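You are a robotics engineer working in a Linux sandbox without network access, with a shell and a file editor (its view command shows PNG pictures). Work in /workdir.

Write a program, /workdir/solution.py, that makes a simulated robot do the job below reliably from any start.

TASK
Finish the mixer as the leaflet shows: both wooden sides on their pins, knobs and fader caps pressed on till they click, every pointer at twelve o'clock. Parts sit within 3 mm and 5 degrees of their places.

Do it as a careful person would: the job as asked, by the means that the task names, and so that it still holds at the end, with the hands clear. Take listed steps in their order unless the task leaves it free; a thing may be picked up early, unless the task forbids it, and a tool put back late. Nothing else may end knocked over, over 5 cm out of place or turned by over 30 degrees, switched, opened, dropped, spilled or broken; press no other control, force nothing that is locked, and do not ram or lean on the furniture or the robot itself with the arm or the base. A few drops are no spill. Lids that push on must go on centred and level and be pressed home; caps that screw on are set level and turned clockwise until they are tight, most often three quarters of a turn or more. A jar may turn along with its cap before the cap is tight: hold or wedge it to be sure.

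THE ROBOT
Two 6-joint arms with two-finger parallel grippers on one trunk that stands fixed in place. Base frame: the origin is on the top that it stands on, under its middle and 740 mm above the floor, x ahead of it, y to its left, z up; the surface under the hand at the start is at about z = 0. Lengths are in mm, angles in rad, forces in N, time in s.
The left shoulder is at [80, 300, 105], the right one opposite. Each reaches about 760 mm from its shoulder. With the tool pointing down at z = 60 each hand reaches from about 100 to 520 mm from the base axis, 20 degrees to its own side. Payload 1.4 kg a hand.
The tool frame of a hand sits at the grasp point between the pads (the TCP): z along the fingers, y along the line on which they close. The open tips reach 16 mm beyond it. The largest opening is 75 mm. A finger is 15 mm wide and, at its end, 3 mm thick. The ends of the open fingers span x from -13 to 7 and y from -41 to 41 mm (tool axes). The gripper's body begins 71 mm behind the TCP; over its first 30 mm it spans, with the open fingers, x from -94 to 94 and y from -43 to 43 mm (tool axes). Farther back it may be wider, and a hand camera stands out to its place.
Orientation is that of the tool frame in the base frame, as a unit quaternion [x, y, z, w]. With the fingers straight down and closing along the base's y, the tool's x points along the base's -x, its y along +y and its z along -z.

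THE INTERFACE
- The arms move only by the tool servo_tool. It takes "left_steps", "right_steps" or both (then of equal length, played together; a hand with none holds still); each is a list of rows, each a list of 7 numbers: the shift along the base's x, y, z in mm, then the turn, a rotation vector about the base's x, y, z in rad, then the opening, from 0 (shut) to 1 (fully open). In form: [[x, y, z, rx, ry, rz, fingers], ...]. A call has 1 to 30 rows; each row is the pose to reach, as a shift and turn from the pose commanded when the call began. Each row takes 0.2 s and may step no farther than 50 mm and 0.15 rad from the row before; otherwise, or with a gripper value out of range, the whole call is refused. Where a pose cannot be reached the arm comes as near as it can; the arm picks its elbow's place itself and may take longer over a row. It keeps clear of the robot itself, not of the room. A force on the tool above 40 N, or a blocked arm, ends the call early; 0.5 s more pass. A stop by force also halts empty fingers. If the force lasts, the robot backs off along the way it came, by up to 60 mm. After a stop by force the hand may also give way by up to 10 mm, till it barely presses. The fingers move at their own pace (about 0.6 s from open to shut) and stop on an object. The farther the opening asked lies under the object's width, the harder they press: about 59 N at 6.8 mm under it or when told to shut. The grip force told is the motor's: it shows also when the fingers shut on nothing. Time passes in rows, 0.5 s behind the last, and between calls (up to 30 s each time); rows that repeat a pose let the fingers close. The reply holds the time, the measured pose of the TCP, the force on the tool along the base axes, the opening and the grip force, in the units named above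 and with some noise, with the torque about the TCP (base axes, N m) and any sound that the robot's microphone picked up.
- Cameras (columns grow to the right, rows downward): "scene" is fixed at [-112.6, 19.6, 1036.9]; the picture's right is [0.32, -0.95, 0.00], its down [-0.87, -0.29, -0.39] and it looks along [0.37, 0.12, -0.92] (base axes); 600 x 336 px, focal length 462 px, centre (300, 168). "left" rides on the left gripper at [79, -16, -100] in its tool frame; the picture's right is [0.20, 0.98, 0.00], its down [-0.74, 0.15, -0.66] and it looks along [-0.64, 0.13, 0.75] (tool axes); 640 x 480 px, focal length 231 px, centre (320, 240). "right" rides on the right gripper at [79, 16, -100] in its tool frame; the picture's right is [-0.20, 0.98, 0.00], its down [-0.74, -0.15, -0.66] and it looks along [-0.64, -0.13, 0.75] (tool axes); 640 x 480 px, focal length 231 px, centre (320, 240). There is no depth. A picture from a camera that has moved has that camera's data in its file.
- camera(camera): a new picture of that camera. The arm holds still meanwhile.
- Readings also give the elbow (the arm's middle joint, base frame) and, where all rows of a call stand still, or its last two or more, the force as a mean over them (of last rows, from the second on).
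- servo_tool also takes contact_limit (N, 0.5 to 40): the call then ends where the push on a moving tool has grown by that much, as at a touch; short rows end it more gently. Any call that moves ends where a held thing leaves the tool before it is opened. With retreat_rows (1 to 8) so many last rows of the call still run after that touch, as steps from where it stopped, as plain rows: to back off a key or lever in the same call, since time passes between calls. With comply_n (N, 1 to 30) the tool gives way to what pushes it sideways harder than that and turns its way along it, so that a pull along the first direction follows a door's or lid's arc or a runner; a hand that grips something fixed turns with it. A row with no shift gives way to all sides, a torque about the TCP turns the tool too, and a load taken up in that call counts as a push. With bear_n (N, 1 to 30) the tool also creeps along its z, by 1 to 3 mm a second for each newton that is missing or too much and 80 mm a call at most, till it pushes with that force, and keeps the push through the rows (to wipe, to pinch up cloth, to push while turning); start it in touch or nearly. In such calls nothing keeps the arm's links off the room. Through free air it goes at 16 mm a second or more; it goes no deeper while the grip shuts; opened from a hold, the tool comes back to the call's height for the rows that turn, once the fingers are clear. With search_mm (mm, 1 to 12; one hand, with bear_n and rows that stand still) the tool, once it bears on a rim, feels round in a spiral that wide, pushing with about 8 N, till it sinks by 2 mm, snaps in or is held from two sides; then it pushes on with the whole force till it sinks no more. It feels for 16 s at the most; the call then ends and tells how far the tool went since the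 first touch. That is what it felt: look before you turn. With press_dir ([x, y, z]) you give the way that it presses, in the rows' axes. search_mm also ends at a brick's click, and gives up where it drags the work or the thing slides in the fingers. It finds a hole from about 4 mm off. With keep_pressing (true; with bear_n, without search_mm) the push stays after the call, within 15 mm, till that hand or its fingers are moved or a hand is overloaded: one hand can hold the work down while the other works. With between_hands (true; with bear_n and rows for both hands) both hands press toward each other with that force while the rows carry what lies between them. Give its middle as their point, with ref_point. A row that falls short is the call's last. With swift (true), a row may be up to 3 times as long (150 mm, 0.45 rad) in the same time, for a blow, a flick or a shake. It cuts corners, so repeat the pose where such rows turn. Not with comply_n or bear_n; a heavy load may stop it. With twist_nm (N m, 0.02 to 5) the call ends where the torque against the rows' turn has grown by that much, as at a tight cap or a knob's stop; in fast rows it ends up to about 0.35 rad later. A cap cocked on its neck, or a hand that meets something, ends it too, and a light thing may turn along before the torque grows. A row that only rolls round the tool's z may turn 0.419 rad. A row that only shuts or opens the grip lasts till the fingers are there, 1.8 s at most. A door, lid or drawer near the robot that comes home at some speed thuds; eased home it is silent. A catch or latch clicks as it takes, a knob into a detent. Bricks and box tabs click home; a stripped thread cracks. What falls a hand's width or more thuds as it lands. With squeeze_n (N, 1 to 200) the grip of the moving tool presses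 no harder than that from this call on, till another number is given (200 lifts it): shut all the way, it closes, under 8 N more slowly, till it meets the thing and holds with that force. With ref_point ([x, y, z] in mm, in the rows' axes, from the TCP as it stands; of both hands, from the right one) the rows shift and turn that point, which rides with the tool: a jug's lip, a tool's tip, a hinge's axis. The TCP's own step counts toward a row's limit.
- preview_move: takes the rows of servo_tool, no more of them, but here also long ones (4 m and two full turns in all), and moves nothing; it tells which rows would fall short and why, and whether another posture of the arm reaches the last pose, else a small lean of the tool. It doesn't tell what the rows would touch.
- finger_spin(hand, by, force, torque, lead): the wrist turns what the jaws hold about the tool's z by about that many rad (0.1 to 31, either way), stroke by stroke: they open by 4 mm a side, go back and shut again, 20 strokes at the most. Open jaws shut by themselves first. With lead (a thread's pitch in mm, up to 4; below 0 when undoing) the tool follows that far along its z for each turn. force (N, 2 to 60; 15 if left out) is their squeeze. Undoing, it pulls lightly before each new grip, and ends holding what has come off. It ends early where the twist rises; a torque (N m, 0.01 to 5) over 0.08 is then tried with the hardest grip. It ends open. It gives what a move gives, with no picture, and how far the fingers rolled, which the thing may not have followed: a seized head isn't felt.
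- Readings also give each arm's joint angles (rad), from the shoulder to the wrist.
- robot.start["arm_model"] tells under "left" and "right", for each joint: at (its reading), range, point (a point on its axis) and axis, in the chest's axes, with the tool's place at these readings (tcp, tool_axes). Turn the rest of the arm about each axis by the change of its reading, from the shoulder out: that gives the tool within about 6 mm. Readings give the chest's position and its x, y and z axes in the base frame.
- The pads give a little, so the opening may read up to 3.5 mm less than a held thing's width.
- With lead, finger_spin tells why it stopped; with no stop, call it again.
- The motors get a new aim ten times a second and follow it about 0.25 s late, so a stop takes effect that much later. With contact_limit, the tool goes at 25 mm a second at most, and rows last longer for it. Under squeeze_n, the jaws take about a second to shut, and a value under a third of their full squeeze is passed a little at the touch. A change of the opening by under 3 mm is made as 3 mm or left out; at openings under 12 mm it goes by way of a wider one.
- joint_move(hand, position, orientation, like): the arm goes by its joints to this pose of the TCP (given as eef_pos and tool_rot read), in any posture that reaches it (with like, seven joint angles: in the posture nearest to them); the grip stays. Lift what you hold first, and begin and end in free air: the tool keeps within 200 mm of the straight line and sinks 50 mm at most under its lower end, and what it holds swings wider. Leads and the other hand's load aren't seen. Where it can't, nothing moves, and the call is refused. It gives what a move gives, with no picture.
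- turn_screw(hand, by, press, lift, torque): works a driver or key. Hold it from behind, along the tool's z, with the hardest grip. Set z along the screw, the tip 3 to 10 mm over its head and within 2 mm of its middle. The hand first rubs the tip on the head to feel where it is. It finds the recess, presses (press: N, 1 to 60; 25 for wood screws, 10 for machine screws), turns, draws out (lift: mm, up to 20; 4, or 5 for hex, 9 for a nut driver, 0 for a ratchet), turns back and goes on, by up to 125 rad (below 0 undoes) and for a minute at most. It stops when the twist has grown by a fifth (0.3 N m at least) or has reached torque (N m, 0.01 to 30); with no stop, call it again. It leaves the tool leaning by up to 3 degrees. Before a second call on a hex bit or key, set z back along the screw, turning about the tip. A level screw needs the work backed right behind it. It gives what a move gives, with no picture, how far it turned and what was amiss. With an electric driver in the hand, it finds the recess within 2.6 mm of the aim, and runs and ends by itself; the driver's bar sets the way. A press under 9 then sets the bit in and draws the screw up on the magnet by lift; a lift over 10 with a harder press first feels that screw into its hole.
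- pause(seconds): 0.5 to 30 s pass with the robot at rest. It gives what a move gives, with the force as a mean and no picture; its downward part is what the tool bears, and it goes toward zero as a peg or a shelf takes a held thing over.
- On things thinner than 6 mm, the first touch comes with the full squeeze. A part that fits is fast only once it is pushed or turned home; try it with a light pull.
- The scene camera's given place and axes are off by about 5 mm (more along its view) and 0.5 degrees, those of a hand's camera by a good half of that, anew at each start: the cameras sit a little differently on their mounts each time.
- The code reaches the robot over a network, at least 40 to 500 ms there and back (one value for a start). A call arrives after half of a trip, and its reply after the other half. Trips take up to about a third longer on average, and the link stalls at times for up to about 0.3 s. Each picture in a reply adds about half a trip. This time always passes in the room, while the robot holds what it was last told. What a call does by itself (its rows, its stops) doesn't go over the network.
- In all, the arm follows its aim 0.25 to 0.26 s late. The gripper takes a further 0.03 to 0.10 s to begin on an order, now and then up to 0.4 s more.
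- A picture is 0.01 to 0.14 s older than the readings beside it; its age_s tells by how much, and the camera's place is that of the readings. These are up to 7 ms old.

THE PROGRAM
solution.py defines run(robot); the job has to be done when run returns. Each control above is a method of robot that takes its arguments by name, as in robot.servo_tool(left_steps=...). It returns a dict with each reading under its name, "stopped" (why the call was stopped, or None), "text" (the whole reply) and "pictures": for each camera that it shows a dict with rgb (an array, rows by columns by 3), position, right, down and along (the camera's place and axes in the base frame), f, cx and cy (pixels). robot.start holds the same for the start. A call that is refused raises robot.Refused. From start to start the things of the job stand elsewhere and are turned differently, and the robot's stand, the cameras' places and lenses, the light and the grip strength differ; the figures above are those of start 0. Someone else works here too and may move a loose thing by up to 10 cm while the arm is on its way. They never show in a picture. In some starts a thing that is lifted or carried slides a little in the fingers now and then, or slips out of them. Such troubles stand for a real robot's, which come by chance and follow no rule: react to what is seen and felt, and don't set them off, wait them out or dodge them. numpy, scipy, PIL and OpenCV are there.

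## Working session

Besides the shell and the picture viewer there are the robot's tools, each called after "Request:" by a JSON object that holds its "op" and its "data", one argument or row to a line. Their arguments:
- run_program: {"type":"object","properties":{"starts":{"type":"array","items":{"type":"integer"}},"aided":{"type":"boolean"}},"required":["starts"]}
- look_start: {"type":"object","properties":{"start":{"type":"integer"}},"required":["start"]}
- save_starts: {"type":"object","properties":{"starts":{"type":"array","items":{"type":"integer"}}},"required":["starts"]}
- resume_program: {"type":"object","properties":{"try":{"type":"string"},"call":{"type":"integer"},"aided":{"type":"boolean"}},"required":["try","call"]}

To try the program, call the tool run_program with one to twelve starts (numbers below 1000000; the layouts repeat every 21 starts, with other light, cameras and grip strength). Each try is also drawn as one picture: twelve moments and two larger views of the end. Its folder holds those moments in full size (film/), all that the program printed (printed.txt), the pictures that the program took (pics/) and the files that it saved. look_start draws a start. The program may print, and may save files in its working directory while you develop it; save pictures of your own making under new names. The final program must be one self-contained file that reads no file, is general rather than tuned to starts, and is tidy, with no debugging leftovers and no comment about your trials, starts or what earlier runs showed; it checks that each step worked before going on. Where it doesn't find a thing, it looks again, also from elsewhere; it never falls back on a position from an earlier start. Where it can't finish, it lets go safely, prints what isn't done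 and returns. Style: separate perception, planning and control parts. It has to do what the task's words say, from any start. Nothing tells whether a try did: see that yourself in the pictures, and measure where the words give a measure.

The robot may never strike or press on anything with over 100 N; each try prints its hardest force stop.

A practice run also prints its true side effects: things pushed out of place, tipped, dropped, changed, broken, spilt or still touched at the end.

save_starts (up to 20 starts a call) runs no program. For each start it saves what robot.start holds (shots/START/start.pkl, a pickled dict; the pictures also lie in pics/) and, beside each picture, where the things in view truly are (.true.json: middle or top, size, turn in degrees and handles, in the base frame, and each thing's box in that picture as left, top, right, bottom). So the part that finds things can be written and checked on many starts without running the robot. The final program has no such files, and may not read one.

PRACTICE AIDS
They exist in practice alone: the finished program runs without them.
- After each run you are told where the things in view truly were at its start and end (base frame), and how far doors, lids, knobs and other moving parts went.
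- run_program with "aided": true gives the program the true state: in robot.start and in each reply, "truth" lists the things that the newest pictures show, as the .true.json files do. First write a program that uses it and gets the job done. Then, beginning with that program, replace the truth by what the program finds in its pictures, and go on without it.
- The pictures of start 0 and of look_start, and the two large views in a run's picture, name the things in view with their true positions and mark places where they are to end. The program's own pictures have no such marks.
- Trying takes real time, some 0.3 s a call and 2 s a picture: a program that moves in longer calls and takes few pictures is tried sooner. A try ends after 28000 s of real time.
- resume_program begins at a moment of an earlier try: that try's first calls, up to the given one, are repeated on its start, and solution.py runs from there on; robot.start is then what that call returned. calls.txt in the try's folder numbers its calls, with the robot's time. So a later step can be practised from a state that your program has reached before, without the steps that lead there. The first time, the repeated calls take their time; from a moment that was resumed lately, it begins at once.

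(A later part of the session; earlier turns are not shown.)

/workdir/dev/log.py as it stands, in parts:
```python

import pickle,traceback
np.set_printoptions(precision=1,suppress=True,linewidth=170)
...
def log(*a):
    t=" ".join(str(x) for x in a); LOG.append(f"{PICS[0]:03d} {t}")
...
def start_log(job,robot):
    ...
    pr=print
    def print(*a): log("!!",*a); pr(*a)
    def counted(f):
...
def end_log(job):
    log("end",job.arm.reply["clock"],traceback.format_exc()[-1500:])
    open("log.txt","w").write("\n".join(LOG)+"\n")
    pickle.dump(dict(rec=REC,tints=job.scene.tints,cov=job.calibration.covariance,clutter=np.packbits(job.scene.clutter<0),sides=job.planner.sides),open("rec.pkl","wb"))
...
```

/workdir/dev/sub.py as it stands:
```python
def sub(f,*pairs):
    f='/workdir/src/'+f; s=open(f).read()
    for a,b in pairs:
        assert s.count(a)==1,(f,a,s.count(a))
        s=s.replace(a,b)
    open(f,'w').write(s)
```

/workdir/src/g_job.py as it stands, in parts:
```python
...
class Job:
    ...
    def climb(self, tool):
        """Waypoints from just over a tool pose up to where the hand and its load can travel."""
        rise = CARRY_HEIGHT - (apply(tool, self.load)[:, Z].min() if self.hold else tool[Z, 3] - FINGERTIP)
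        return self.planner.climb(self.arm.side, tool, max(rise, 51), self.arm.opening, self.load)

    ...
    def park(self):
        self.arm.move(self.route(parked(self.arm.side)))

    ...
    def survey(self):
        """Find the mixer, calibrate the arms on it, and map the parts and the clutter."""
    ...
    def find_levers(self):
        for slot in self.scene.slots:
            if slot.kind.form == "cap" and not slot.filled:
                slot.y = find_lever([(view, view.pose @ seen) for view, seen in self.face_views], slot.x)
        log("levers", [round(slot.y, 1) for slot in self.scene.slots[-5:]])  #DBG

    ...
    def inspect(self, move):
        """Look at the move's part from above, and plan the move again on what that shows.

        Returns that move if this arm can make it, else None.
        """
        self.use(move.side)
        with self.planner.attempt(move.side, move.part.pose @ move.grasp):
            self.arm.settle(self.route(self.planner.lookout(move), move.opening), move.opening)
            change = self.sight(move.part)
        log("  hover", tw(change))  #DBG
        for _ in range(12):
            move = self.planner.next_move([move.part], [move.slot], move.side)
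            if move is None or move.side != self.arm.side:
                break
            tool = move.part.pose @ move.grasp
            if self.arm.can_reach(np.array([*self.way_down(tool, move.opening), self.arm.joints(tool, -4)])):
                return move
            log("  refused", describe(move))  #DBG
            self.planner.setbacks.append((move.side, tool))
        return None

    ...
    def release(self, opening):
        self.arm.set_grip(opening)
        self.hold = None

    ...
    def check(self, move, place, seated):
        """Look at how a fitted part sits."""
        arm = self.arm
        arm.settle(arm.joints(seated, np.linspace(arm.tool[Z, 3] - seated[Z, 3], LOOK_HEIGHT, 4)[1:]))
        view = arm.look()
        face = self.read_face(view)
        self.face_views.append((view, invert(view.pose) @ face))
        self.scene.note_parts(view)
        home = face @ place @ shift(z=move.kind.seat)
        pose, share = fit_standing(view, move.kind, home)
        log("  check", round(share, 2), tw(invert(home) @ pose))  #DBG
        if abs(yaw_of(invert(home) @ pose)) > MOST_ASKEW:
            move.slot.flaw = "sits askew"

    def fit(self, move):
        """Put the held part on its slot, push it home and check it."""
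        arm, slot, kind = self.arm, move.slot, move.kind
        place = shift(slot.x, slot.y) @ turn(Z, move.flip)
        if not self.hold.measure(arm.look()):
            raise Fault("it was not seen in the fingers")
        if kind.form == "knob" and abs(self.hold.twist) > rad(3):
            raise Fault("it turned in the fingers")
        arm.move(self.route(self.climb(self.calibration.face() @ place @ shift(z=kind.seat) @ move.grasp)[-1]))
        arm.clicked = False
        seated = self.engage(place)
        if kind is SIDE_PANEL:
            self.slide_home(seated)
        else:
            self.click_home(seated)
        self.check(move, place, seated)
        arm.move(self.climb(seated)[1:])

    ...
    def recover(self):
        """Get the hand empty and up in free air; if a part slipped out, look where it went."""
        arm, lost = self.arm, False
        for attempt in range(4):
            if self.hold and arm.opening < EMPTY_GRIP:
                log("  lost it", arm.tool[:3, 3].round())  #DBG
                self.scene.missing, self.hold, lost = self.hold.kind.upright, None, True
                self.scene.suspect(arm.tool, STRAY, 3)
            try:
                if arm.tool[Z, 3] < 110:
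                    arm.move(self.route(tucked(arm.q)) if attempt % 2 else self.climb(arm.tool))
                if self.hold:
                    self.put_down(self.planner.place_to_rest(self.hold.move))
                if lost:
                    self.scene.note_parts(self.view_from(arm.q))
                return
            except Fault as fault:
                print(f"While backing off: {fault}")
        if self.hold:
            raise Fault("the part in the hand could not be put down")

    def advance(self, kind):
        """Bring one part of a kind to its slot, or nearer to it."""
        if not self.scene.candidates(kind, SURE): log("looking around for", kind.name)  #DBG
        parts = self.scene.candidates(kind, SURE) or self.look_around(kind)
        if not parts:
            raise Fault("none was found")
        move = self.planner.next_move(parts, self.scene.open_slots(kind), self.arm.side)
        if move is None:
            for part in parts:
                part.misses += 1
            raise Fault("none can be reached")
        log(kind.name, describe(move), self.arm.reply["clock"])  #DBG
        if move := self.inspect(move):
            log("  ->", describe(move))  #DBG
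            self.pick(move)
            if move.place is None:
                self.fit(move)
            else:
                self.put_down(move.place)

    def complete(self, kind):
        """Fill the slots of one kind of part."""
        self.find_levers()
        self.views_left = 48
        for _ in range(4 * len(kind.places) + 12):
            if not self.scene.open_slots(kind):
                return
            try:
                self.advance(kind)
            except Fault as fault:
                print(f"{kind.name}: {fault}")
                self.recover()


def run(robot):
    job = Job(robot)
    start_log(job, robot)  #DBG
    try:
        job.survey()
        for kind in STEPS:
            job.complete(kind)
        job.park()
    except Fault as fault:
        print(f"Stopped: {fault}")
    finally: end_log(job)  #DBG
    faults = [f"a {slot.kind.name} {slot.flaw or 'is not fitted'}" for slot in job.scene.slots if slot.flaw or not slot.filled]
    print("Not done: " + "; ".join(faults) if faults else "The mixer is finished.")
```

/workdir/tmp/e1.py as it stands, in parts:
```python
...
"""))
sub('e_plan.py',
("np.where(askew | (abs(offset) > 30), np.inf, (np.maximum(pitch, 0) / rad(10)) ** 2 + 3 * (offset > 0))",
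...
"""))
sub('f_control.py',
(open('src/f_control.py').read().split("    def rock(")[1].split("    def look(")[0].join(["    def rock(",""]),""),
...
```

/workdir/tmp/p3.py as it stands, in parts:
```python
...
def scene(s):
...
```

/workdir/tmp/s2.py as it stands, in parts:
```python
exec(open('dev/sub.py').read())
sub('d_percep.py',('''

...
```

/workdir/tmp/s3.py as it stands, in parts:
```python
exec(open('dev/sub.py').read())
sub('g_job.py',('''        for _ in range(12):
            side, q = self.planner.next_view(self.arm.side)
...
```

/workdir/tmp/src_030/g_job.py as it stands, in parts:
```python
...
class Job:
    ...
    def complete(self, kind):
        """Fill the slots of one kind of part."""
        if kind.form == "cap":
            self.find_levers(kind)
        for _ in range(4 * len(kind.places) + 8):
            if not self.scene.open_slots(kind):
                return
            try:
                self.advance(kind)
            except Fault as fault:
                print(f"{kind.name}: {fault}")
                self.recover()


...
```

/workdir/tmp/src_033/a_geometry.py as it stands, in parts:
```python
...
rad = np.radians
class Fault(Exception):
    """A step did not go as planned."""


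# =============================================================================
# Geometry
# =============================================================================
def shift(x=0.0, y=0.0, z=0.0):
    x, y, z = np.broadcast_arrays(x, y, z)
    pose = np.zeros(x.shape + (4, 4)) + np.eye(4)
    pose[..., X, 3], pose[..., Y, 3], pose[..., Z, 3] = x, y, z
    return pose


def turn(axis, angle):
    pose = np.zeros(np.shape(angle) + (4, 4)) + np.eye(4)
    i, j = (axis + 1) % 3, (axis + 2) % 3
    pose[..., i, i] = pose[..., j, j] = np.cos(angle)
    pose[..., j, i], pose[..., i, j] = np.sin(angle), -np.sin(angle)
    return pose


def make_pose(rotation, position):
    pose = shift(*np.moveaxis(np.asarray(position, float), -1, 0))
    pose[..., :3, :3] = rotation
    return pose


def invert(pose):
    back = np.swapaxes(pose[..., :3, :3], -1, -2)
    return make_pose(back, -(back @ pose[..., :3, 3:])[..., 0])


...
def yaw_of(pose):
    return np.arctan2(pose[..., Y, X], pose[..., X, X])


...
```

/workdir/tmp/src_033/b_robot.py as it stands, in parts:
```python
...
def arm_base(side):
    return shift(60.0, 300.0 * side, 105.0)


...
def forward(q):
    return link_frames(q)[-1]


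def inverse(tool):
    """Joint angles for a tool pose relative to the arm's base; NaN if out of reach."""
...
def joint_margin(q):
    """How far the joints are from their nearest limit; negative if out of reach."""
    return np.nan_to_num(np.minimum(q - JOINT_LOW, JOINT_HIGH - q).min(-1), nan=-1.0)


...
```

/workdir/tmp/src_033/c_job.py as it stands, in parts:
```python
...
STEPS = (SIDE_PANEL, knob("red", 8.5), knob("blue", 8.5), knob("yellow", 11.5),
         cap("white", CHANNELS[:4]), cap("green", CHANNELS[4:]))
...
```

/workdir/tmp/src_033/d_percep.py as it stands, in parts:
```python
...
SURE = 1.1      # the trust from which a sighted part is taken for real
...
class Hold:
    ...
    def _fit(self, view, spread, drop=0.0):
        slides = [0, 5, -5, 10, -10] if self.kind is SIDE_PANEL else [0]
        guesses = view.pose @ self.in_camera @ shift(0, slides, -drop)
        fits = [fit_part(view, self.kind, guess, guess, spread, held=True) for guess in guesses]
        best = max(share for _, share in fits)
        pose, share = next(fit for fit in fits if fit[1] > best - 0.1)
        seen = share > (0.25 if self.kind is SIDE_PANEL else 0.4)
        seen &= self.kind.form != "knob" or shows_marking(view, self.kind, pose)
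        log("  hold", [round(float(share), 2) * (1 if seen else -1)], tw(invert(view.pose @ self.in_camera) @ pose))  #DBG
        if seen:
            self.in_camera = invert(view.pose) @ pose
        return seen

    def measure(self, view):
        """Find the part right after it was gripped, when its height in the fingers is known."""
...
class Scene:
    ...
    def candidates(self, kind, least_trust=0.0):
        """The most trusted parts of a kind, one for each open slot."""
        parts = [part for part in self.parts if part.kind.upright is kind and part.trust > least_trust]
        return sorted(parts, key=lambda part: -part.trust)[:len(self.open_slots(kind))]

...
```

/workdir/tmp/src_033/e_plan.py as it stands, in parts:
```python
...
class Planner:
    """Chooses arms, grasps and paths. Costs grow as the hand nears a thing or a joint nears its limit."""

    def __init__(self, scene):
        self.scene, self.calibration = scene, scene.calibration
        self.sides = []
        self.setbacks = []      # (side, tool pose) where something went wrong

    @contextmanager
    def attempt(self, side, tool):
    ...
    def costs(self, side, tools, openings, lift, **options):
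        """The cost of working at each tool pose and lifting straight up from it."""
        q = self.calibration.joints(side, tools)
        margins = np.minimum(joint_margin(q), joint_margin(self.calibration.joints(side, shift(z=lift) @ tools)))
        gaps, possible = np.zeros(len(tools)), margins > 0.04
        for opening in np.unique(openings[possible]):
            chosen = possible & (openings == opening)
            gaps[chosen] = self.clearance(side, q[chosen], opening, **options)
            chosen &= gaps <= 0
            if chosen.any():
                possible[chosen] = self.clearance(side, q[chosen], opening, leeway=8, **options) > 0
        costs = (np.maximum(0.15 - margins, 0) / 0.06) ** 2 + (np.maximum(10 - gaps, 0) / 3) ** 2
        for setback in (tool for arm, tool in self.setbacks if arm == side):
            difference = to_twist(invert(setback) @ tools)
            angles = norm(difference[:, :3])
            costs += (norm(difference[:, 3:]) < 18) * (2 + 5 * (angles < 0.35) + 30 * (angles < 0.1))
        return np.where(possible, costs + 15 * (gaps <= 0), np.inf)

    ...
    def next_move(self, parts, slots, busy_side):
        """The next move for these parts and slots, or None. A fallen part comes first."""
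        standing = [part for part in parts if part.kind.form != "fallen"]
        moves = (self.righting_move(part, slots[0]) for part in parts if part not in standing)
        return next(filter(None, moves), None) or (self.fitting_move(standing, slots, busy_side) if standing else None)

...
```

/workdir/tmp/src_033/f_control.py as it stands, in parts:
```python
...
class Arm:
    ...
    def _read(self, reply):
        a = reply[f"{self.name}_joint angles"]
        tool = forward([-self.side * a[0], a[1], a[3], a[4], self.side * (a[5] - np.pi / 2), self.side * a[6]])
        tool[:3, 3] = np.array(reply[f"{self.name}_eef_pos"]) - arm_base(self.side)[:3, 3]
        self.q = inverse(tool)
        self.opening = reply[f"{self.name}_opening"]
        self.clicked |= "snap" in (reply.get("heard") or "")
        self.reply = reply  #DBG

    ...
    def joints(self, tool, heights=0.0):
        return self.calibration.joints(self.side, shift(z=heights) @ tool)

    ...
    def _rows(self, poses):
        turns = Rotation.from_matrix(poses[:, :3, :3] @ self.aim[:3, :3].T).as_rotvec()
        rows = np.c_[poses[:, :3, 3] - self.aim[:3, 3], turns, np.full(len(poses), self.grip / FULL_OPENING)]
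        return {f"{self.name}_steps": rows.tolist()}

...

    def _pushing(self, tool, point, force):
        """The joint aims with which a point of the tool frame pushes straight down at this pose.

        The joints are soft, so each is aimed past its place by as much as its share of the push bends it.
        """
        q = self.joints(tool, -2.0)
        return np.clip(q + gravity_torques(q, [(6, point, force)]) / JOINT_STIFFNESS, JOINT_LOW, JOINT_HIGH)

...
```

```bash
cd /workdir; cat > tmp/s4.py <<'E'
exec(open('dev/sub.py').read())
sub('a_geometry.py',('''    """A step did not go as planned."""
''','''    """A step did not go as planned."""


TROUBLE = (Fault, ValueError)       # the second where a picture or posture admits of no solution
'''))
sub('f_control.py',('''        tool = forward([-self.side * a[0], a[1], a[3], a[4], self.side * (a[5] - np.pi / 2), self.side * a[6]])
        tool[:3, 3] = np.array(reply[f"{self.name}_eef_pos"]) - arm_base(self.side)[:3, 3]
        self.q = inverse(tool)
''','''        coarse = np.array([-self.side * a[0], a[1], a[3], a[4], self.side * (a[5] - np.pi / 2), self.side * a[6]])
        position = reply[f"{self.name}_eef_pos"] - arm_base(self.side)[:3, 3]
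        fine = inverse(make_pose(forward(coarse)[:3, :3], position))
        self.q = fine if np.isfinite(fine).all() else coarse
'''))
sub('e_plan.py',('''        margins = np.minimum(joint_margin(q), joint_margin(self.calibration.joints(side, shift(z=lift) @ tools)))
''','''        lifted = self.calibration.joints(side, shift(z=lift) @ tools)
        margins, stretch = np.minimum(joint_margin(q), joint_margin(lifted)), np.maximum(0.65 - lifted[:, 2], 0)
'''),
('''        costs = (np.maximum(0.15 - margins, 0) / 0.06) ** 2 + (np.maximum(10 - gaps, 0) / 3) ** 2
''','''        costs = (np.maximum(0.15 - margins, 0) / 0.06) ** 2 + (stretch / 0.1) ** 2 + (np.maximum(10 - gaps, 0) / 3) ** 2
'''),
('''"""Chooses arms, grasps and paths. Costs grow as the hand nears a thing or a joint nears its limit."""''',
 '''"""Chooses arms, grasps and paths. Costs grow near things, near joint limits and near full stretch."""'''))
sub('d_percep.py',('''        if seen:
            self.in_camera = invert(view.pose) @ pose
''','''        if seen:
            turned = yaw_of(invert(guesses[0]) @ pose) * (self.kind.form == "knob")
            noise = np.clip(turned / 2, -rad(1), rad(1))        # half of a knob's slight turn is the picture's error
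            self.in_camera = invert(view.pose) @ pose @ turn(Z, -noise)
'''))
sub('g_job.py',('''        for _ in range(12):
            move = self.planner.next_move([move.part]''','''        for _ in range(30):
            move = self.planner.next_move([move.part]'''),
('''abs(self.hold.twist) > rad(3)''','''abs(self.hold.twist) > rad(2)'''),
('''"sits askew"''','''"looks askew"'''),
('''            except Fault as fault:
                print(f"While backing off: {fault}")
        if self.hold:
            raise Fault("the part in the hand could not be put down")
''','''            except TROUBLE as fault:
                print(f"While backing off: {fault}")
        if self.hold:
            raise Fault("no free place was found for the part in the hand")

    def withdraw(self):
        """Set down right below the hand what it may still hold, and park the arm."""
        if self.hold:
            tool = self.arm.tool
            self.arm.feel_down(tool[Z, 3])
            self.release(self.arm.opening + 10)
            self.arm.move(self.climb(self.arm.tool))
        self.park()
'''),
('''        self.find_levers()
        self.views_left = 48
''','''        self.views_left = 48
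'''),
('''        if not self.scene.candidates(kind, SURE): log("looking around for", kind.name)  #DBG
''','''        if kind.form == "cap":
            self.find_levers()
        if not self.scene.candidates(kind, SURE): log("looking around for", kind.name)  #DBG
'''),
('''            except Fault as fault:
                print(f"{kind.name}: {fault}")''','''            except TROUBLE as fault:
                print(f"{kind.name}: {fault}")'''),
('''    try:
        job.survey()
        for kind in STEPS:
            job.complete(kind)
        job.park()
    except Fault as fault:
        print(f"Stopped: {fault}")
    finally: end_log(job)  #DBG
''','''    for stage in (job.assemble, job.withdraw):
        try:
            stage()
        except TROUBLE as fault:
            print(f"Stopped: {fault}")
    end_log(job)  #DBG
'''),
('''                self.recover()

''','''                self.recover()

    def assemble(self):
        """Go through the steps, and once more for any part that was hidden or hemmed in by later ones."""
        self.survey()
        for kind in 2 * STEPS:
            self.complete(kind)

'''))
sub('f_control.py',('''    def _pushing(self''','''    def feel_down(self, depth):
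        """Go straight down by at most this depth, until the hand or its load meets something."""
        poses = shift(z=np.linspace(0, -depth, self.ROWS_PER_CALL)) @ self.aim
        self._read(self.robot.servo_tool(**self._rows(poses), contact_limit=8))
        self.aim = forward(self.q)

    def _pushing(self'''))
sub('g_job.py',('''            tool = self.arm.tool
            self.arm.feel_down(tool[Z, 3])
''','''            self.arm.feel_down(self.arm.tool[Z, 3])
'''))
E
python3 tmp/s4.py; grep -n "traceback" dev/log.py; sed -i 's/    def print(\*a): log("!!",\*a); pr(\*a)/    def print(*a):\n        log("!!",*a); pr(*a)\n        if sys.exc_info()[0] is not None and sys.exc_info()[0] is not Fault: pr(traceback.format_exc()[-900:])/; s/^import pickle,traceback/import pickle,traceback,sys/' dev/log.py; dev/build.sh; grep -n "find_levers" -A6 src/g_job.py | head -30
```

```text
3:import pickle,traceback
30:    log("end",job.arm.reply["clock"],traceback.format_exc()[-1500:])
2116 solution.py
165:    def find_levers(self):
166-        for slot in self.scene.slots:
167-            if slot.kind.form == "cap" and not slot.filled:
168-                slot.y = find_lever([(view, view.pose @ seen) for view, seen in self.face_views], slot.x)
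169-        log("levers", [round(slot.y, 1) for slot in self.scene.slots[-5:]])  #DBG
170-
171-    # ---- Taking a part ----
--
396:            self.find_levers()
397-        if not self.scene.candidates(kind, SURE): log("looking around for", kind.name)  #DBG
398-        parts = self.scene.candidates(kind, SURE) or self.look_around(kind)
399-        if not parts:
400-            raise Fault("none was found")
401-        move = self.planner.next_move(parts, self.scene.open_slots(kind), self.arm.side)
402-        if move is None:
```

```bash
cd /workdir && wc -l src/*.py && cat dev/build.sh && cat src/g_job.py
```

```text
   105 src/a_geometry.py
   222 src/b_robot.py
    79 src/c_job.py
   747 src/d_percep.py
   337 src/e_plan.py
   147 src/f_control.py
   444 src/g_job.py
  2081 total
#!/bin/bash
cd /workdir
if [ "$1" = final ]; then cat src/[a-g]_*.py | grep -v '#DBG' > solution.py; else cat src/[a-g]_*.py dev/log.py > solution.py; fi
python3 -c "
import solution" && wc -l solution.py


# =============================================================================
# The job
# =============================================================================

NUDGES = np.vstack([np.zeros((2, 2)), ring(1.5, 0, 6)[[0, 3, 1, 4, 2, 5], :2]])
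PRESS_FORCES = (14, 20, 27)
MOST_ASKEW = rad(5)
MIXER_MOVE = 130, rad(np.arange(-45, 46, 3))        # how far someone may shift and turn the mixer
STRAY = 120.0       # how far from where it was a part is looked for first


class Job:
    """Surveys the table, then brings the parts to their slots in the leaflet's order."""

    def __init__(self, robot):
        self.calibration = Calibration()
        self.scene = Scene(self.calibration)
        self.planner = Planner(self.scene)
        self.arms = {side: Arm(robot, name, self.calibration) for name, side in SIDES.items()}
        self.arm = self.arms[SIDES["left"]]
        self.hold = None
        self.views_left = 0         # for the search of one kind of part
        self.face_views = []        # (view, the faceplate's pose in its camera's frame)

    # ---- Getting about ----

    @property
    def load(self):
        return self.hold.points if self.hold else NO_LOAD

    def route(self, goal, opening=None):
        return self.planner.route(self.arm.side, self.arm.q, goal, opening or self.arm.opening, self.load)

    def climb(self, tool):
        """Waypoints from just over a tool pose up to where the hand and its load can travel."""
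        rise = CARRY_HEIGHT - (apply(tool, self.load)[:, Z].min() if self.hold else tool[Z, 3] - FINGERTIP)
        return self.planner.climb(self.arm.side, tool, max(rise, 51), self.arm.opening, self.load)

    def way_down(self, tool, opening=None):
        """Waypoints from here to just over a tool pose."""
        descent = self.climb(tool)[::-1]
        return self.route(descent[0], opening) + descent[1:]

    def park(self):
        self.arm.move(self.route(parked(self.arm.side)))

    def use(self, side):
        if side != self.arm.side:
            self.park()
            self.arm = self.arms[side]

    def view_from(self, q):
        self.arm.settle(self.route(q), grip=0)
        return self.arm.look()

    # ---- Looking ----

    def sweep(self):
        """Look all round from both parked arms. Returns the high, low and near views of each."""
        high, low, near = {}, {}, {}
        for side, arm in self.arms.items():
            for views, sweep in ((high, HIGH_RING), (low, LOW_RING), (near, NEAR_RING)):
                views[side] = []
                for q in sweep_postures(side, *sweep):
                    arm.settle(q)
                    views[side].append(arm.look())
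            arm.move(parked(side))
        return high, low, near

    def survey(self):
        """Find the mixer, calibrate the arms on it, and map the parts and the clutter."""
        for arm in self.arms.values():
            arm.move([ring_posture(arm.q[0], *HIGH_RING[1:4]), parked(arm.side)], grip=0)
        high, low, near = self.sweep()
        mixer = find_mixer(sum([*low.values(), *high.values()], []))
        if mixer is None:
            raise Fault("the mixer was not found")
        self.calibration.set_mixer(mixer)
        log("mixer", mixer[:2, 3], np.degrees(yaw_of(mixer)))  #DBG
        self.planner.sides = [side for side in self.arms if self.calibrate(side)]
        if not self.planner.sides:
            raise Fault("no arm could be calibrated")
        if norm((self.calibration.face() - mixer)[:2, 3]) > 45:     # it has been moved since the sweep
            log("sweeping again")  #DBG
            self.park()
            high, low, near = self.sweep()
        sweeps = [views[side] for side in self.planner.sides for views in (high, low)]
        others = sum(near.values(), []) + [view for view, _ in self.face_views]
        views = sum(sweeps, []) + [view for view in others if view.side in self.planner.sides]
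        for view in views:
            view.locate(self.calibration)
        self.scene.tints = {side: table_tint(low[side]) for side in self.planner.sides}
        for view in views:
            self.scene.note_parts(view)
        self.scene.map_clutter(sweeps, views)
        log("sides", self.planner.sides, "parts", [len(self.scene.candidates(k)) for k in STEPS], len(self.scene.parts))  #DBG

    def calibrate(self, side):
        """Look at the faceplate from many postures. True if enough of the views showed it."""
        fixes = 0
        scores = []  #DBG
        for q in self.planner.calibration_postures(side):
            self.use(side)
            view, face = self.view_from(q), self.calibration.face()
            fix = track_face(view, face)
            if fix.score < 60 or not fixes:
                fix = better_fix(fix, search_face(view, face, 60, rad(np.arange(-10, 11, 2)), rad(np.linspace(-5, 5, 5))))
            if fix.score < 60:
                fix = better_fix(fix, search_face(view, face, *MIXER_MOVE, rad([-3, 0, 3])))
            scores.append(round(fix.score))  #DBG
            if fix.score > 25:
                self.face_views.append((view, self.calibration.note_face(side, view.q, fix.pose, fix.covariance)))
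                fixes += 1
        log("calibrated", side, scores)  #DBG
        return fixes >= 4

    def read_face(self, view):
        """The faceplate's pose in the base frame as this view has it; the mixer may have been moved."""
        face = self.calibration.face()
        fix = better_fix(track_face(view, face), search_face(view, face, *MIXER_MOVE, [0]))
        log("  face", round(fix.score), tw(invert(face) @ view.pose @ fix.pose))  #DBG
        if fix.score < 18:
            raise Fault("the faceplate was not recognised")
        seen = self.calibration.note_face(view.side, view.q, fix.pose, fix.covariance)
        view.locate(self.calibration)
        return view.pose @ seen

    def sight(self, part, again=False):
        """Bring a loose part up to date from a new view. Returns how its pose has changed."""
        view, expected, kind = self.arm.look(), part.pose, part.kind.upright
        if part not in self.scene.note_parts(view, part):
            pose = recognise(view, part.kind, [expected])
        elif kind is self.scene.missing and kind.marked and not again:
            part.kind, pose = identify(view, kind, [expected, part.pose]) or (kind, None)
        else:
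            guesses = [expected, part.pose] if again else [part.pose, expected]
            pose = recognise(view, part.kind, guesses, 0.25 if kind is SIDE_PANEL else 0.4)
        if pose is None or self.scene.is_fitted(pose):
            part.misses += 1
            self.scene.doubt(part)
            self.scene.suspect(expected, STRAY, 3)
            raise Fault("it is not where it was seen")
        period, part.misses = part.kind.period, 0
        part.pose = pose @ turn(Z, np.round(yaw_of(invert(pose) @ expected) / period) * period)
        return invert(expected) @ part.pose

    def look_around(self, kind):
        """Search the table for a part of a kind. Returns the parts that it found, else the likeliest ones."""
        self.scene.missing = kind
        for part in self.scene.parts:
            if part.kind.upright is kind:
                self.scene.suspect(part.pose, 30, 2 * part.trust)
        for _ in range(min(12, self.views_left)):
            self.views_left -= 1
            side, q = self.planner.next_view(self.arm.side)
            log("  view", side, q.round(2).tolist())  #DBG
            self.use(side)
            self.scene.note_parts(self.view_from(q))
            if found := self.scene.candidates(kind, SURE):
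                return found
        return self.scene.candidates(kind)

    def find_levers(self):
        for slot in self.scene.slots:
            if slot.kind.form == "cap" and not slot.filled:
                slot.y = find_lever([(view, view.pose @ seen) for view, seen in self.face_views], slot.x)
        log("levers", [round(slot.y, 1) for slot in self.scene.slots[-5:]])  #DBG

    # ---- Taking a part ----

    def inspect(self, move):
        """Look at the move's part from above, and plan the move again on what that shows.

        Returns that move if this arm can make it, else None.
        """
        self.use(move.side)
        with self.planner.attempt(move.side, move.part.pose @ move.grasp):
            self.arm.settle(self.route(self.planner.lookout(move), move.opening), move.opening)
            change = self.sight(move.part)
        log("  hover", tw(change))  #DBG
        for _ in range(30):
            move = self.planner.next_move([move.part], [move.slot], move.side)
            if move is None or move.side != self.arm.side:
                break
            tool = move.part.pose @ move.grasp
            if self.arm.can_reach(np.array([*self.way_down(tool, move.opening), self.arm.joints(tool, -4)])):
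                return move
            log("  refused", describe(move))  #DBG
            self.planner.setbacks.append((move.side, tool))
        return None

    def approach(self, move):
        """Bring the open fingers just over the part, and find its exact pose from there unless it is hidden."""
        arm, planned = self.arm, move.part.pose @ move.grasp
        with self.planner.attempt(move.side, planned):
            arm.settle(self.way_down(planned, move.opening), move.opening)
            if not self.planner.sees_grasp(move.side, planned[None], move.part):
                log("  blind")  #DBG
                return
            change = self.sight(move.part, again=True)
        log("  close", 1, tw(change))  #DBG
        if norm(change[:2, 3] * [1, 0.3 if move.kind is SIDE_PANEL else 1]) > 8 or abs(yaw_of(change)) > rad(20):
            raise Fault("it has moved")
        if move.kind.form == "knob" and abs(yaw_of(change)) < rad(10):      # both looks at the pointer count
            move.part.pose = move.part.pose @ turn(Z, -0.4 * yaw_of(change))

    def grip(self, move, part_pose):
        """Close the fingers on a part. They centre it; the other ways it stays as it stood."""
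        arm, kind = self.arm, move.kind
        error = to_twist(invert(part_pose) @ arm.tool @ invert(move.grasp)) * [1, 0, 0, 0, 1, 1] * (kind is SIDE_PANEL)
        arm.set_grip(0)
        log("  grip", arm.opening)  #DBG
        if not 2 * kind.half[X] - 4 < arm.opening < np.ptp(apply(invert(move.grasp), kind.corners)[:, Y]) + 2.5:
            move.part.misses += 2 * (arm.opening < EMPTY_GRIP)
            arm.set_grip(move.opening)
            raise Fault("it was not gripped")
        self.hold = Hold(move, self.calibration, invert(from_twist(error) @ move.grasp))

    def pick(self, move):
        arm, part, kind = self.arm, move.part, move.kind
        self.approach(move)
        tool = part.pose @ move.grasp
        with self.planner.attempt(move.side, tool):
            if self.planner.pick_costs(move.side, part)[move.choice] == np.inf:
                raise Fault("there is no room for the fingers")
            height = arm.lower(tool, np.linspace(22, 0, 8)) if kind is SIDE_PANEL else arm.touch_down(tool)
            log("  down", tw(invert(tool) @ arm.tool), "h", round(height, 1))  #DBG
            if height > 7:
                raise Fault("the fingers landed on something")
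            if kind is not SIDE_PANEL:
                self.calibration.note_touch(arm.side, arm.q, invert(move.grasp)[:3, 3], part.pose[Z, 3], 1.5)
            self.grip(move, part.pose)
        self.scene.parts = [other for other in self.scene.parts if other is not part]
        arm.move(self.climb(tool))

    def release(self, opening):
        self.arm.set_grip(opening)
        self.hold = None

    def put_down(self, place):
        move, arm = self.hold.move, self.arm
        tool = place @ move.put
        with self.planner.attempt(move.side, tool):
            arm.settle(self.way_down(tool))
            height = arm.touch_down(tool)
            log("  put down", place[:2, 3], round(height, 1))  #DBG
            if height > 11:
                raise Fault("the place to put it down is not free")
        self.release(move.opening)
        self.scene.parts.append(Part(move.kind, place, 4.0, 0.0))
        arm.move(self.climb(tool))

    # ---- Fitting a part ----

    def line_up(self, place):
        """Hover with the part over a place on the faceplate. Returns the tool pose that would put it there."""
        tool = self.calibration.face() @ place @ invert(self.hold.in_tool)
        for _ in range(3):
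            self.arm.settle(self.arm.joints(tool, LINE_UP_HEIGHT))
            view = self.arm.look()
            face = self.read_face(view)
            self.hold.follow(view)
            tool = face @ place @ invert(self.hold.in_tool)
            error = to_twist(invert(shift(z=LINE_UP_HEIGHT) @ tool) @ self.arm.tool)
            log("  lined up", tw(from_twist(error)))  #DBG
            if norm(error[3:]) < 4.5 and norm(error[:3]) < rad(3):
                return tool
        raise Fault("it could not be lined up")

    def engage(self, place):
        """Start the part on its pins, shaft or lever. Returns the tool pose at which it will be home.

        Where it lands beside them, it pecks round the place, each time allowing for how far the arm was off.
        """
        arm, kind = self.arm, self.hold.kind
        for spread in (1.0, 1.5, 1.0):
            tool, start = self.line_up(place), LINE_UP_HEIGHT - 2
            if kind is SIDE_PANEL:
                start, outward = -12, self.calibration.face()[:3, X] * 2 * np.sign(place[X, 3])
                if arm.lower(shift(*outward) @ tool, np.linspace(19, start, 9)) > start + 5:
                    log("  caught on the edge")  #DBG
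                    continue
            entry, drift = kind.entry, np.zeros(2)
            for nudge in spread * NUDGES:
                aim = shift(*nudge - drift, entry) @ tool
                landed = arm.peck(aim, self.hold.in_tool[:3, 3], start - entry)
                log("  engage", nudge, round(landed[Z], 1), drift, landed[:2] - drift)  #DBG
                if landed[Z] < -2.6:
                    return shift(*nudge - drift + landed[:2], kind.seat) @ tool
                if landed[Z] > 10:
                    raise Fault("something is in its way")
                if kind is not SIDE_PANEL and landed[Z] > 2.5:
                    self.hold.deepen(landed[Z])
                    break
                entry += max(landed[Z], 0)
                start, drift = entry + 7, np.clip(0.4 * drift + 0.6 * landed[:2], -3, 3)
        raise Fault("it would not go on")

    def click_home(self, seated):
        """Push the held knob or cap onto its seat, harder each time, until it clicks; then let go."""
        arm, move, point = self.arm, self.hold.move, self.hold.in_tool[:3, 3]
        for force in PRESS_FORCES:
            arm.press(seated, point, force)
            if arm.clicked:
                move.slot.filled = True
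                self.calibration.note_touch(arm.side, arm.q, point, FACE_HEIGHT + move.kind.seat, 0.6)
                return self.release(arm.opening + 10)
        raise Fault("it would not click")

    def slide_home(self, seated):
        """Let the held side down as far as the fingers can go, then press on its top until that is at its height."""
        arm, move = self.arm, self.hold.move
        top = seated @ self.hold.in_tool @ shift(z=SIDE_GRIP) @ move.grasp
        arm.lower(seated, np.linspace(13, 5, 5))
        log("  lowered", tw(invert(seated) @ arm.tool))  #DBG
        move.slot.filled = True
        self.release(arm.opening + 10)
        arm.move(arm.joints(top, [0, 10, 20]))
        arm.set_grip(0)
        arm.lower(top, np.linspace(17, -2, 8))
        for force in PRESS_FORCES:
            arm.press(top, [0, 0, FINGERTIP], force)
            log("  top", round(arm.tool[Z, 3] - top[Z, 3], 1))  #DBG
            if arm.tool[Z, 3] < top[Z, 3] + 3:
                return
        move.slot.flaw = "stands proud"

    def check(self, move, place, seated):
        """Look at how a fitted part sits."""
        arm = self.arm
        arm.settle(arm.joints(seated, np.linspace(arm.tool[Z, 3] - seated[Z, 3], LOOK_HEIGHT, 4)[1:]))
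        view = arm.look()
        face = self.read_face(view)
        self.face_views.append((view, invert(view.pose) @ face))
        self.scene.note_parts(view)
        home = face @ place @ shift(z=move.kind.seat)
        pose, share = fit_standing(view, move.kind, home)
        log("  check", round(share, 2), tw(invert(home) @ pose))  #DBG
        if abs(yaw_of(invert(home) @ pose)) > MOST_ASKEW:
            move.slot.flaw = "looks askew"

    def fit(self, move):
        """Put the held part on its slot, push it home and check it."""
        arm, slot, kind = self.arm, move.slot, move.kind
        place = shift(slot.x, slot.y) @ turn(Z, move.flip)
        if not self.hold.measure(arm.look()):
            raise Fault("it was not seen in the fingers")
        if kind.form == "knob" and abs(self.hold.twist) > rad(2):
            raise Fault("it turned in the fingers")
        arm.move(self.route(self.climb(self.calibration.face() @ place @ shift(z=kind.seat) @ move.grasp)[-1]))
        arm.clicked = False
        seated = self.engage(place)
        if kind is SIDE_PANEL:
            self.slide_home(seated)
        else:
            self.click_home(seated)
        self.check(move, place, seated)
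        arm.move(self.climb(seated)[1:])

    # ---- The leaflet's steps ----

    def recover(self):
        """Get the hand empty and up in free air; if a part slipped out, look where it went."""
        arm, lost = self.arm, False
        for attempt in range(4):
            if self.hold and arm.opening < EMPTY_GRIP:
                log("  lost it", arm.tool[:3, 3].round())  #DBG
                self.scene.missing, self.hold, lost = self.hold.kind.upright, None, True
                self.scene.suspect(arm.tool, STRAY, 3)
            try:
                if arm.tool[Z, 3] < 110:
                    arm.move(self.route(tucked(arm.q)) if attempt % 2 else self.climb(arm.tool))
                if self.hold:
                    self.put_down(self.planner.place_to_rest(self.hold.move))
                if lost:
                    self.scene.note_parts(self.view_from(arm.q))
                return
            except TROUBLE as fault:
                print(f"While backing off: {fault}")
        if self.hold:
            raise Fault("no free place was found for the part in the hand")

    def withdraw(self):
        """Set down right below the hand what it may still hold, and park the arm."""
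        if self.hold:
            self.arm.feel_down(self.arm.tool[Z, 3])
            self.release(self.arm.opening + 10)
            self.arm.move(self.climb(self.arm.tool))
        self.park()

    def advance(self, kind):
        """Bring one part of a kind to its slot, or nearer to it."""
        if kind.form == "cap":
            self.find_levers()
        if not self.scene.candidates(kind, SURE): log("looking around for", kind.name)  #DBG
        parts = self.scene.candidates(kind, SURE) or self.look_around(kind)
        if not parts:
            raise Fault("none was found")
        move = self.planner.next_move(parts, self.scene.open_slots(kind), self.arm.side)
        if move is None:
            for part in parts:
                part.misses += 1
            raise Fault("none can be reached")
        log(kind.name, describe(move), self.arm.reply["clock"])  #DBG
        if move := self.inspect(move):
            log("  ->", describe(move))  #DBG
            self.pick(move)
            if move.place is None:
                self.fit(move)
            else:
                self.put_down(move.place)

    def complete(self, kind):
        """Fill the slots of one kind of part."""
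        self.views_left = 48
        for _ in range(4 * len(kind.places) + 12):
            if not self.scene.open_slots(kind):
                return
            try:
                self.advance(kind)
            except TROUBLE as fault:
                print(f"{kind.name}: {fault}")
                self.recover()

    def assemble(self):
        """Go through the steps, and once more for any part that was hidden or hemmed in by later ones."""
        self.survey()
        for kind in 2 * STEPS:
            self.complete(kind)


def run(robot):
    job = Job(robot)
    start_log(job, robot)  #DBG
    for stage in (job.assemble, job.withdraw):
        try:
            stage()
        except TROUBLE as fault:
            print(f"Stopped: {fault}")
    end_log(job)  #DBG
    faults = [f"a {slot.kind.name} {slot.flaw or 'is not fitted'}" for slot in job.scene.slots if slot.flaw or not slot.filled]
    print("Not done: " + "; ".join(faults) if faults else "The mixer is finished.")
```

```bash
cd /workdir && cat src/f_control.py
```

```text
# =============================================================================
# Control
# =============================================================================

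class Arm:
    """One arm: its latest readings, and the pose from which its next move is counted."""

    ROW_SHIFT, ROW_TURN, ROWS_PER_CALL = 46.0, 0.14, 22
    FRICTION_BAND = np.array([7, 13, -11, 8, -9, 8]) * 1e-3

    def __init__(self, robot, name, calibration):
        self.robot, self.name, self.side, self.calibration = robot, name, SIDES[name], calibration
        self.clicked = False        # set when a part is heard to click home
        self._read(robot.start)
        self.aim, self.grip = forward(self.q), FULL_OPENING

    def _read(self, reply):
        a = reply[f"{self.name}_joint angles"]
        coarse = np.array([-self.side * a[0], a[1], a[3], a[4], self.side * (a[5] - np.pi / 2), self.side * a[6]])
        position = reply[f"{self.name}_eef_pos"] - arm_base(self.side)[:3, 3]
        fine = inverse(make_pose(forward(coarse)[:3, :3], position))
        self.q = fine if np.isfinite(fine).all() else coarse
        self.opening = reply[f"{self.name}_opening"]
        self.clicked |= "snap" in (reply.get("heard") or "")
        self.reply = reply  #DBG

    @property
    def tool(self):
        return self.calibration.tool(self.side, self.q)

    def joints(self, tool, heights=0.0):
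        return self.calibration.joints(self.side, shift(z=heights) @ tool)

    def _poses(self, waypoints):
        """Tool poses through the waypoints, by straight lines in joint space, one for each row."""
        if joint_margin(waypoints).min() < -0.02:
            raise Fault("a pose is out of reach")
        last, poses = inverse(self.aim), []
        for q in np.clip(waypoints, JOINT_LOW + 0.01, JOINT_HIGH - 0.01):
            for count in itertools.count(1):
                line = forward(np.linspace(last, q, count + 1))
                steps = to_twist(invert(line[:-1]) @ line[1:])
                if norm(steps[:, :3]).max() < self.ROW_TURN and norm(steps[:, 3:]).max() < self.ROW_SHIFT:
                    break
            last = q
            poses += list(line[1:])
        return np.array(poses)

    def _rows(self, poses):
        turns = Rotation.from_matrix(poses[:, :3, :3] @ self.aim[:3, :3].T).as_rotvec()
        rows = np.c_[poses[:, :3, 3] - self.aim[:3, 3], turns, np.full(len(poses), self.grip / FULL_OPENING)]
        return {f"{self.name}_steps": rows.tolist()}

    def can_reach(self, waypoints):
        """Whether the robot itself agrees to go there, and to shake at the last two waypoints."""
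        shaken = self._shaken(np.repeat(waypoints[-2:], 2, 0), np.array([3, 3, 1.5, 1.5]))
        path, last = self._poses(waypoints[:-1]), forward(shaken)
        rows = self._rows(np.concatenate([path[::-1 - len(path) // self.ROWS_PER_CALL][::-1], last]))
        try:
            return self.robot.preview_move(**rows)["text"].startswith("every row is in reach")
        except self.robot.Refused:
            return False

    def move(self, waypoints, grip=None):
        """Run through joint waypoints."""
        holding = grip is None and self.grip == 0 and self.opening > EMPTY_GRIP
        self.grip = self.grip if grip is None else min(grip, FULL_OPENING)
        poses = self._poses(np.atleast_2d(waypoints))
        for chunk in np.split(poses, range(len(poses) - self.ROWS_PER_CALL, 0, -self.ROWS_PER_CALL)[::-1]):
            try:
                reply = self.robot.servo_tool(**self._rows(chunk))
            except self.robot.Refused as refusal:
                raise Fault(str(refusal))
            self._read(reply)
            self.aim = chunk[-1]
            if reply.get("heard") or reply["stopped"]: log("  heard", reply.get("heard"), "stopped", reply["stopped"])  #DBG
            if reply["stopped"] or "out of reach" in reply["text"]:
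                log("  text", self.q.round(2).tolist(), self.opening, remarks(reply))  #DBG
                self.aim = forward(self.q)
                raise Fault(reply["stopped"] or "the arm fell short")
            if holding and self.opening < EMPTY_GRIP:
                raise Fault("it slipped out of the fingers")

        self.move([inverse(self.aim)] * 2, opening)

    def _shaken(self, path, strengths):
        """A joint path with a to-and-fro on top that keeps the joints from sticking."""
        if joint_margin(path).min() < 0:
            raise Fault("a pose is out of reach")
        shaken = path + ((-1.0) ** np.arange(len(strengths)) * strengths)[:, None] * self.FRICTION_BAND
        return np.vstack([np.clip(shaken, JOINT_LOW, JOINT_HIGH), path[-1]])

    def settle(self, waypoints, grip=None):
        """Move through free air; a fading shake then brings the joints to the middle of their friction and play."""
        waypoints = np.atleast_2d(waypoints)
        self.move(np.vstack([waypoints, self._shaken(waypoints[-1:], np.linspace(3, 0.5, 12))]), grip)
        self.aim = forward(self.q)

    def lower(self, tool, heights):
        """Shake the tool down through these heights over a pose. Returns the height that it got to."""
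        strengths = np.r_[2.2, 1.8, np.full(len(heights), 1.3)][:len(heights)]
        self.move(self._shaken(self.joints(tool, np.r_[heights, [heights[-1]] * 3]), np.r_[strengths, 1.2, 0.9, 0.6]))
        return self.tool[Z, 3] - tool[Z, 3]

    def touch_down(self, tool):
        """Lower the tool toward a pose until it rests on something. Returns at what height over the pose."""
        for heights in ([21, 17, 13, 9, 6, 3, 0, -2, -4], [-6, -8], [-10, -13], [-16, -20]):
            height = self.lower(tool, heights)
            if height > heights[-1] + 2:
                return height
        raise Fault("the table was not felt")

    def feel_down(self, depth):
        """Go straight down by at most this depth, until the hand or its load meets something."""
        poses = shift(z=np.linspace(0, -depth, self.ROWS_PER_CALL)) @ self.aim
        self._read(self.robot.servo_tool(**self._rows(poses), contact_limit=8))
        self.aim = forward(self.q)

    def _pushing(self, tool, point, force):
        """The joint aims with which a point of the tool frame pushes straight down at this pose.

        The joints are soft, so each is aimed past its place by as much as its share of the push bends it.
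        """
        q = self.joints(tool, -2.0)
        return np.clip(q + gravity_torques(q, [(6, point, force)]) / JOINT_STIFFNESS, JOINT_LOW, JOINT_HIGH)

    def peck(self, tool, point, start):
        """Come down on a pose from a height over it and bear on it lightly. Returns where the point is from there."""
        down = self.joints(tool, np.r_[np.arange(start, 4.5, -2), 4:-3:-1])
        path = np.vstack([down, *(self._pushing(tool, point, force) for force in (1.2, 2.4, 3.5, 3.5, 3.5, 3.5))])
        self.move(self._shaken(path, np.r_[2.2, 1.8, np.full(len(path) - 5, 1.3), 1.2, 0.9, 0.6]))
        return (apply(self.tool, [point]) - apply(tool, [point]))[0]

    def press(self, tool, point, force):
        """Push straight down with a point of the tool frame, then ease off."""
        pushing = self._pushing(tool, point, force)
        self.move(np.vstack([np.linspace(inverse(self.aim), pushing, 9)[1:], pushing]))
        log("  press", force, self.clicked, tw(invert(tool) @ self.tool), self.reply[self.name + "_wrist_force"])  #DBG
        self.move(np.linspace(pushing, 0.9 * self.q + 0.1 * pushing, 6)[1:])
        log("  eased", tw(invert(tool) @ self.tool))  #DBG

    def look(self):
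        picture = self.robot.camera(camera=self.name)["pictures"][self.name]
        return View(picture, self.side, self.q, self.opening, self.calibration)
```

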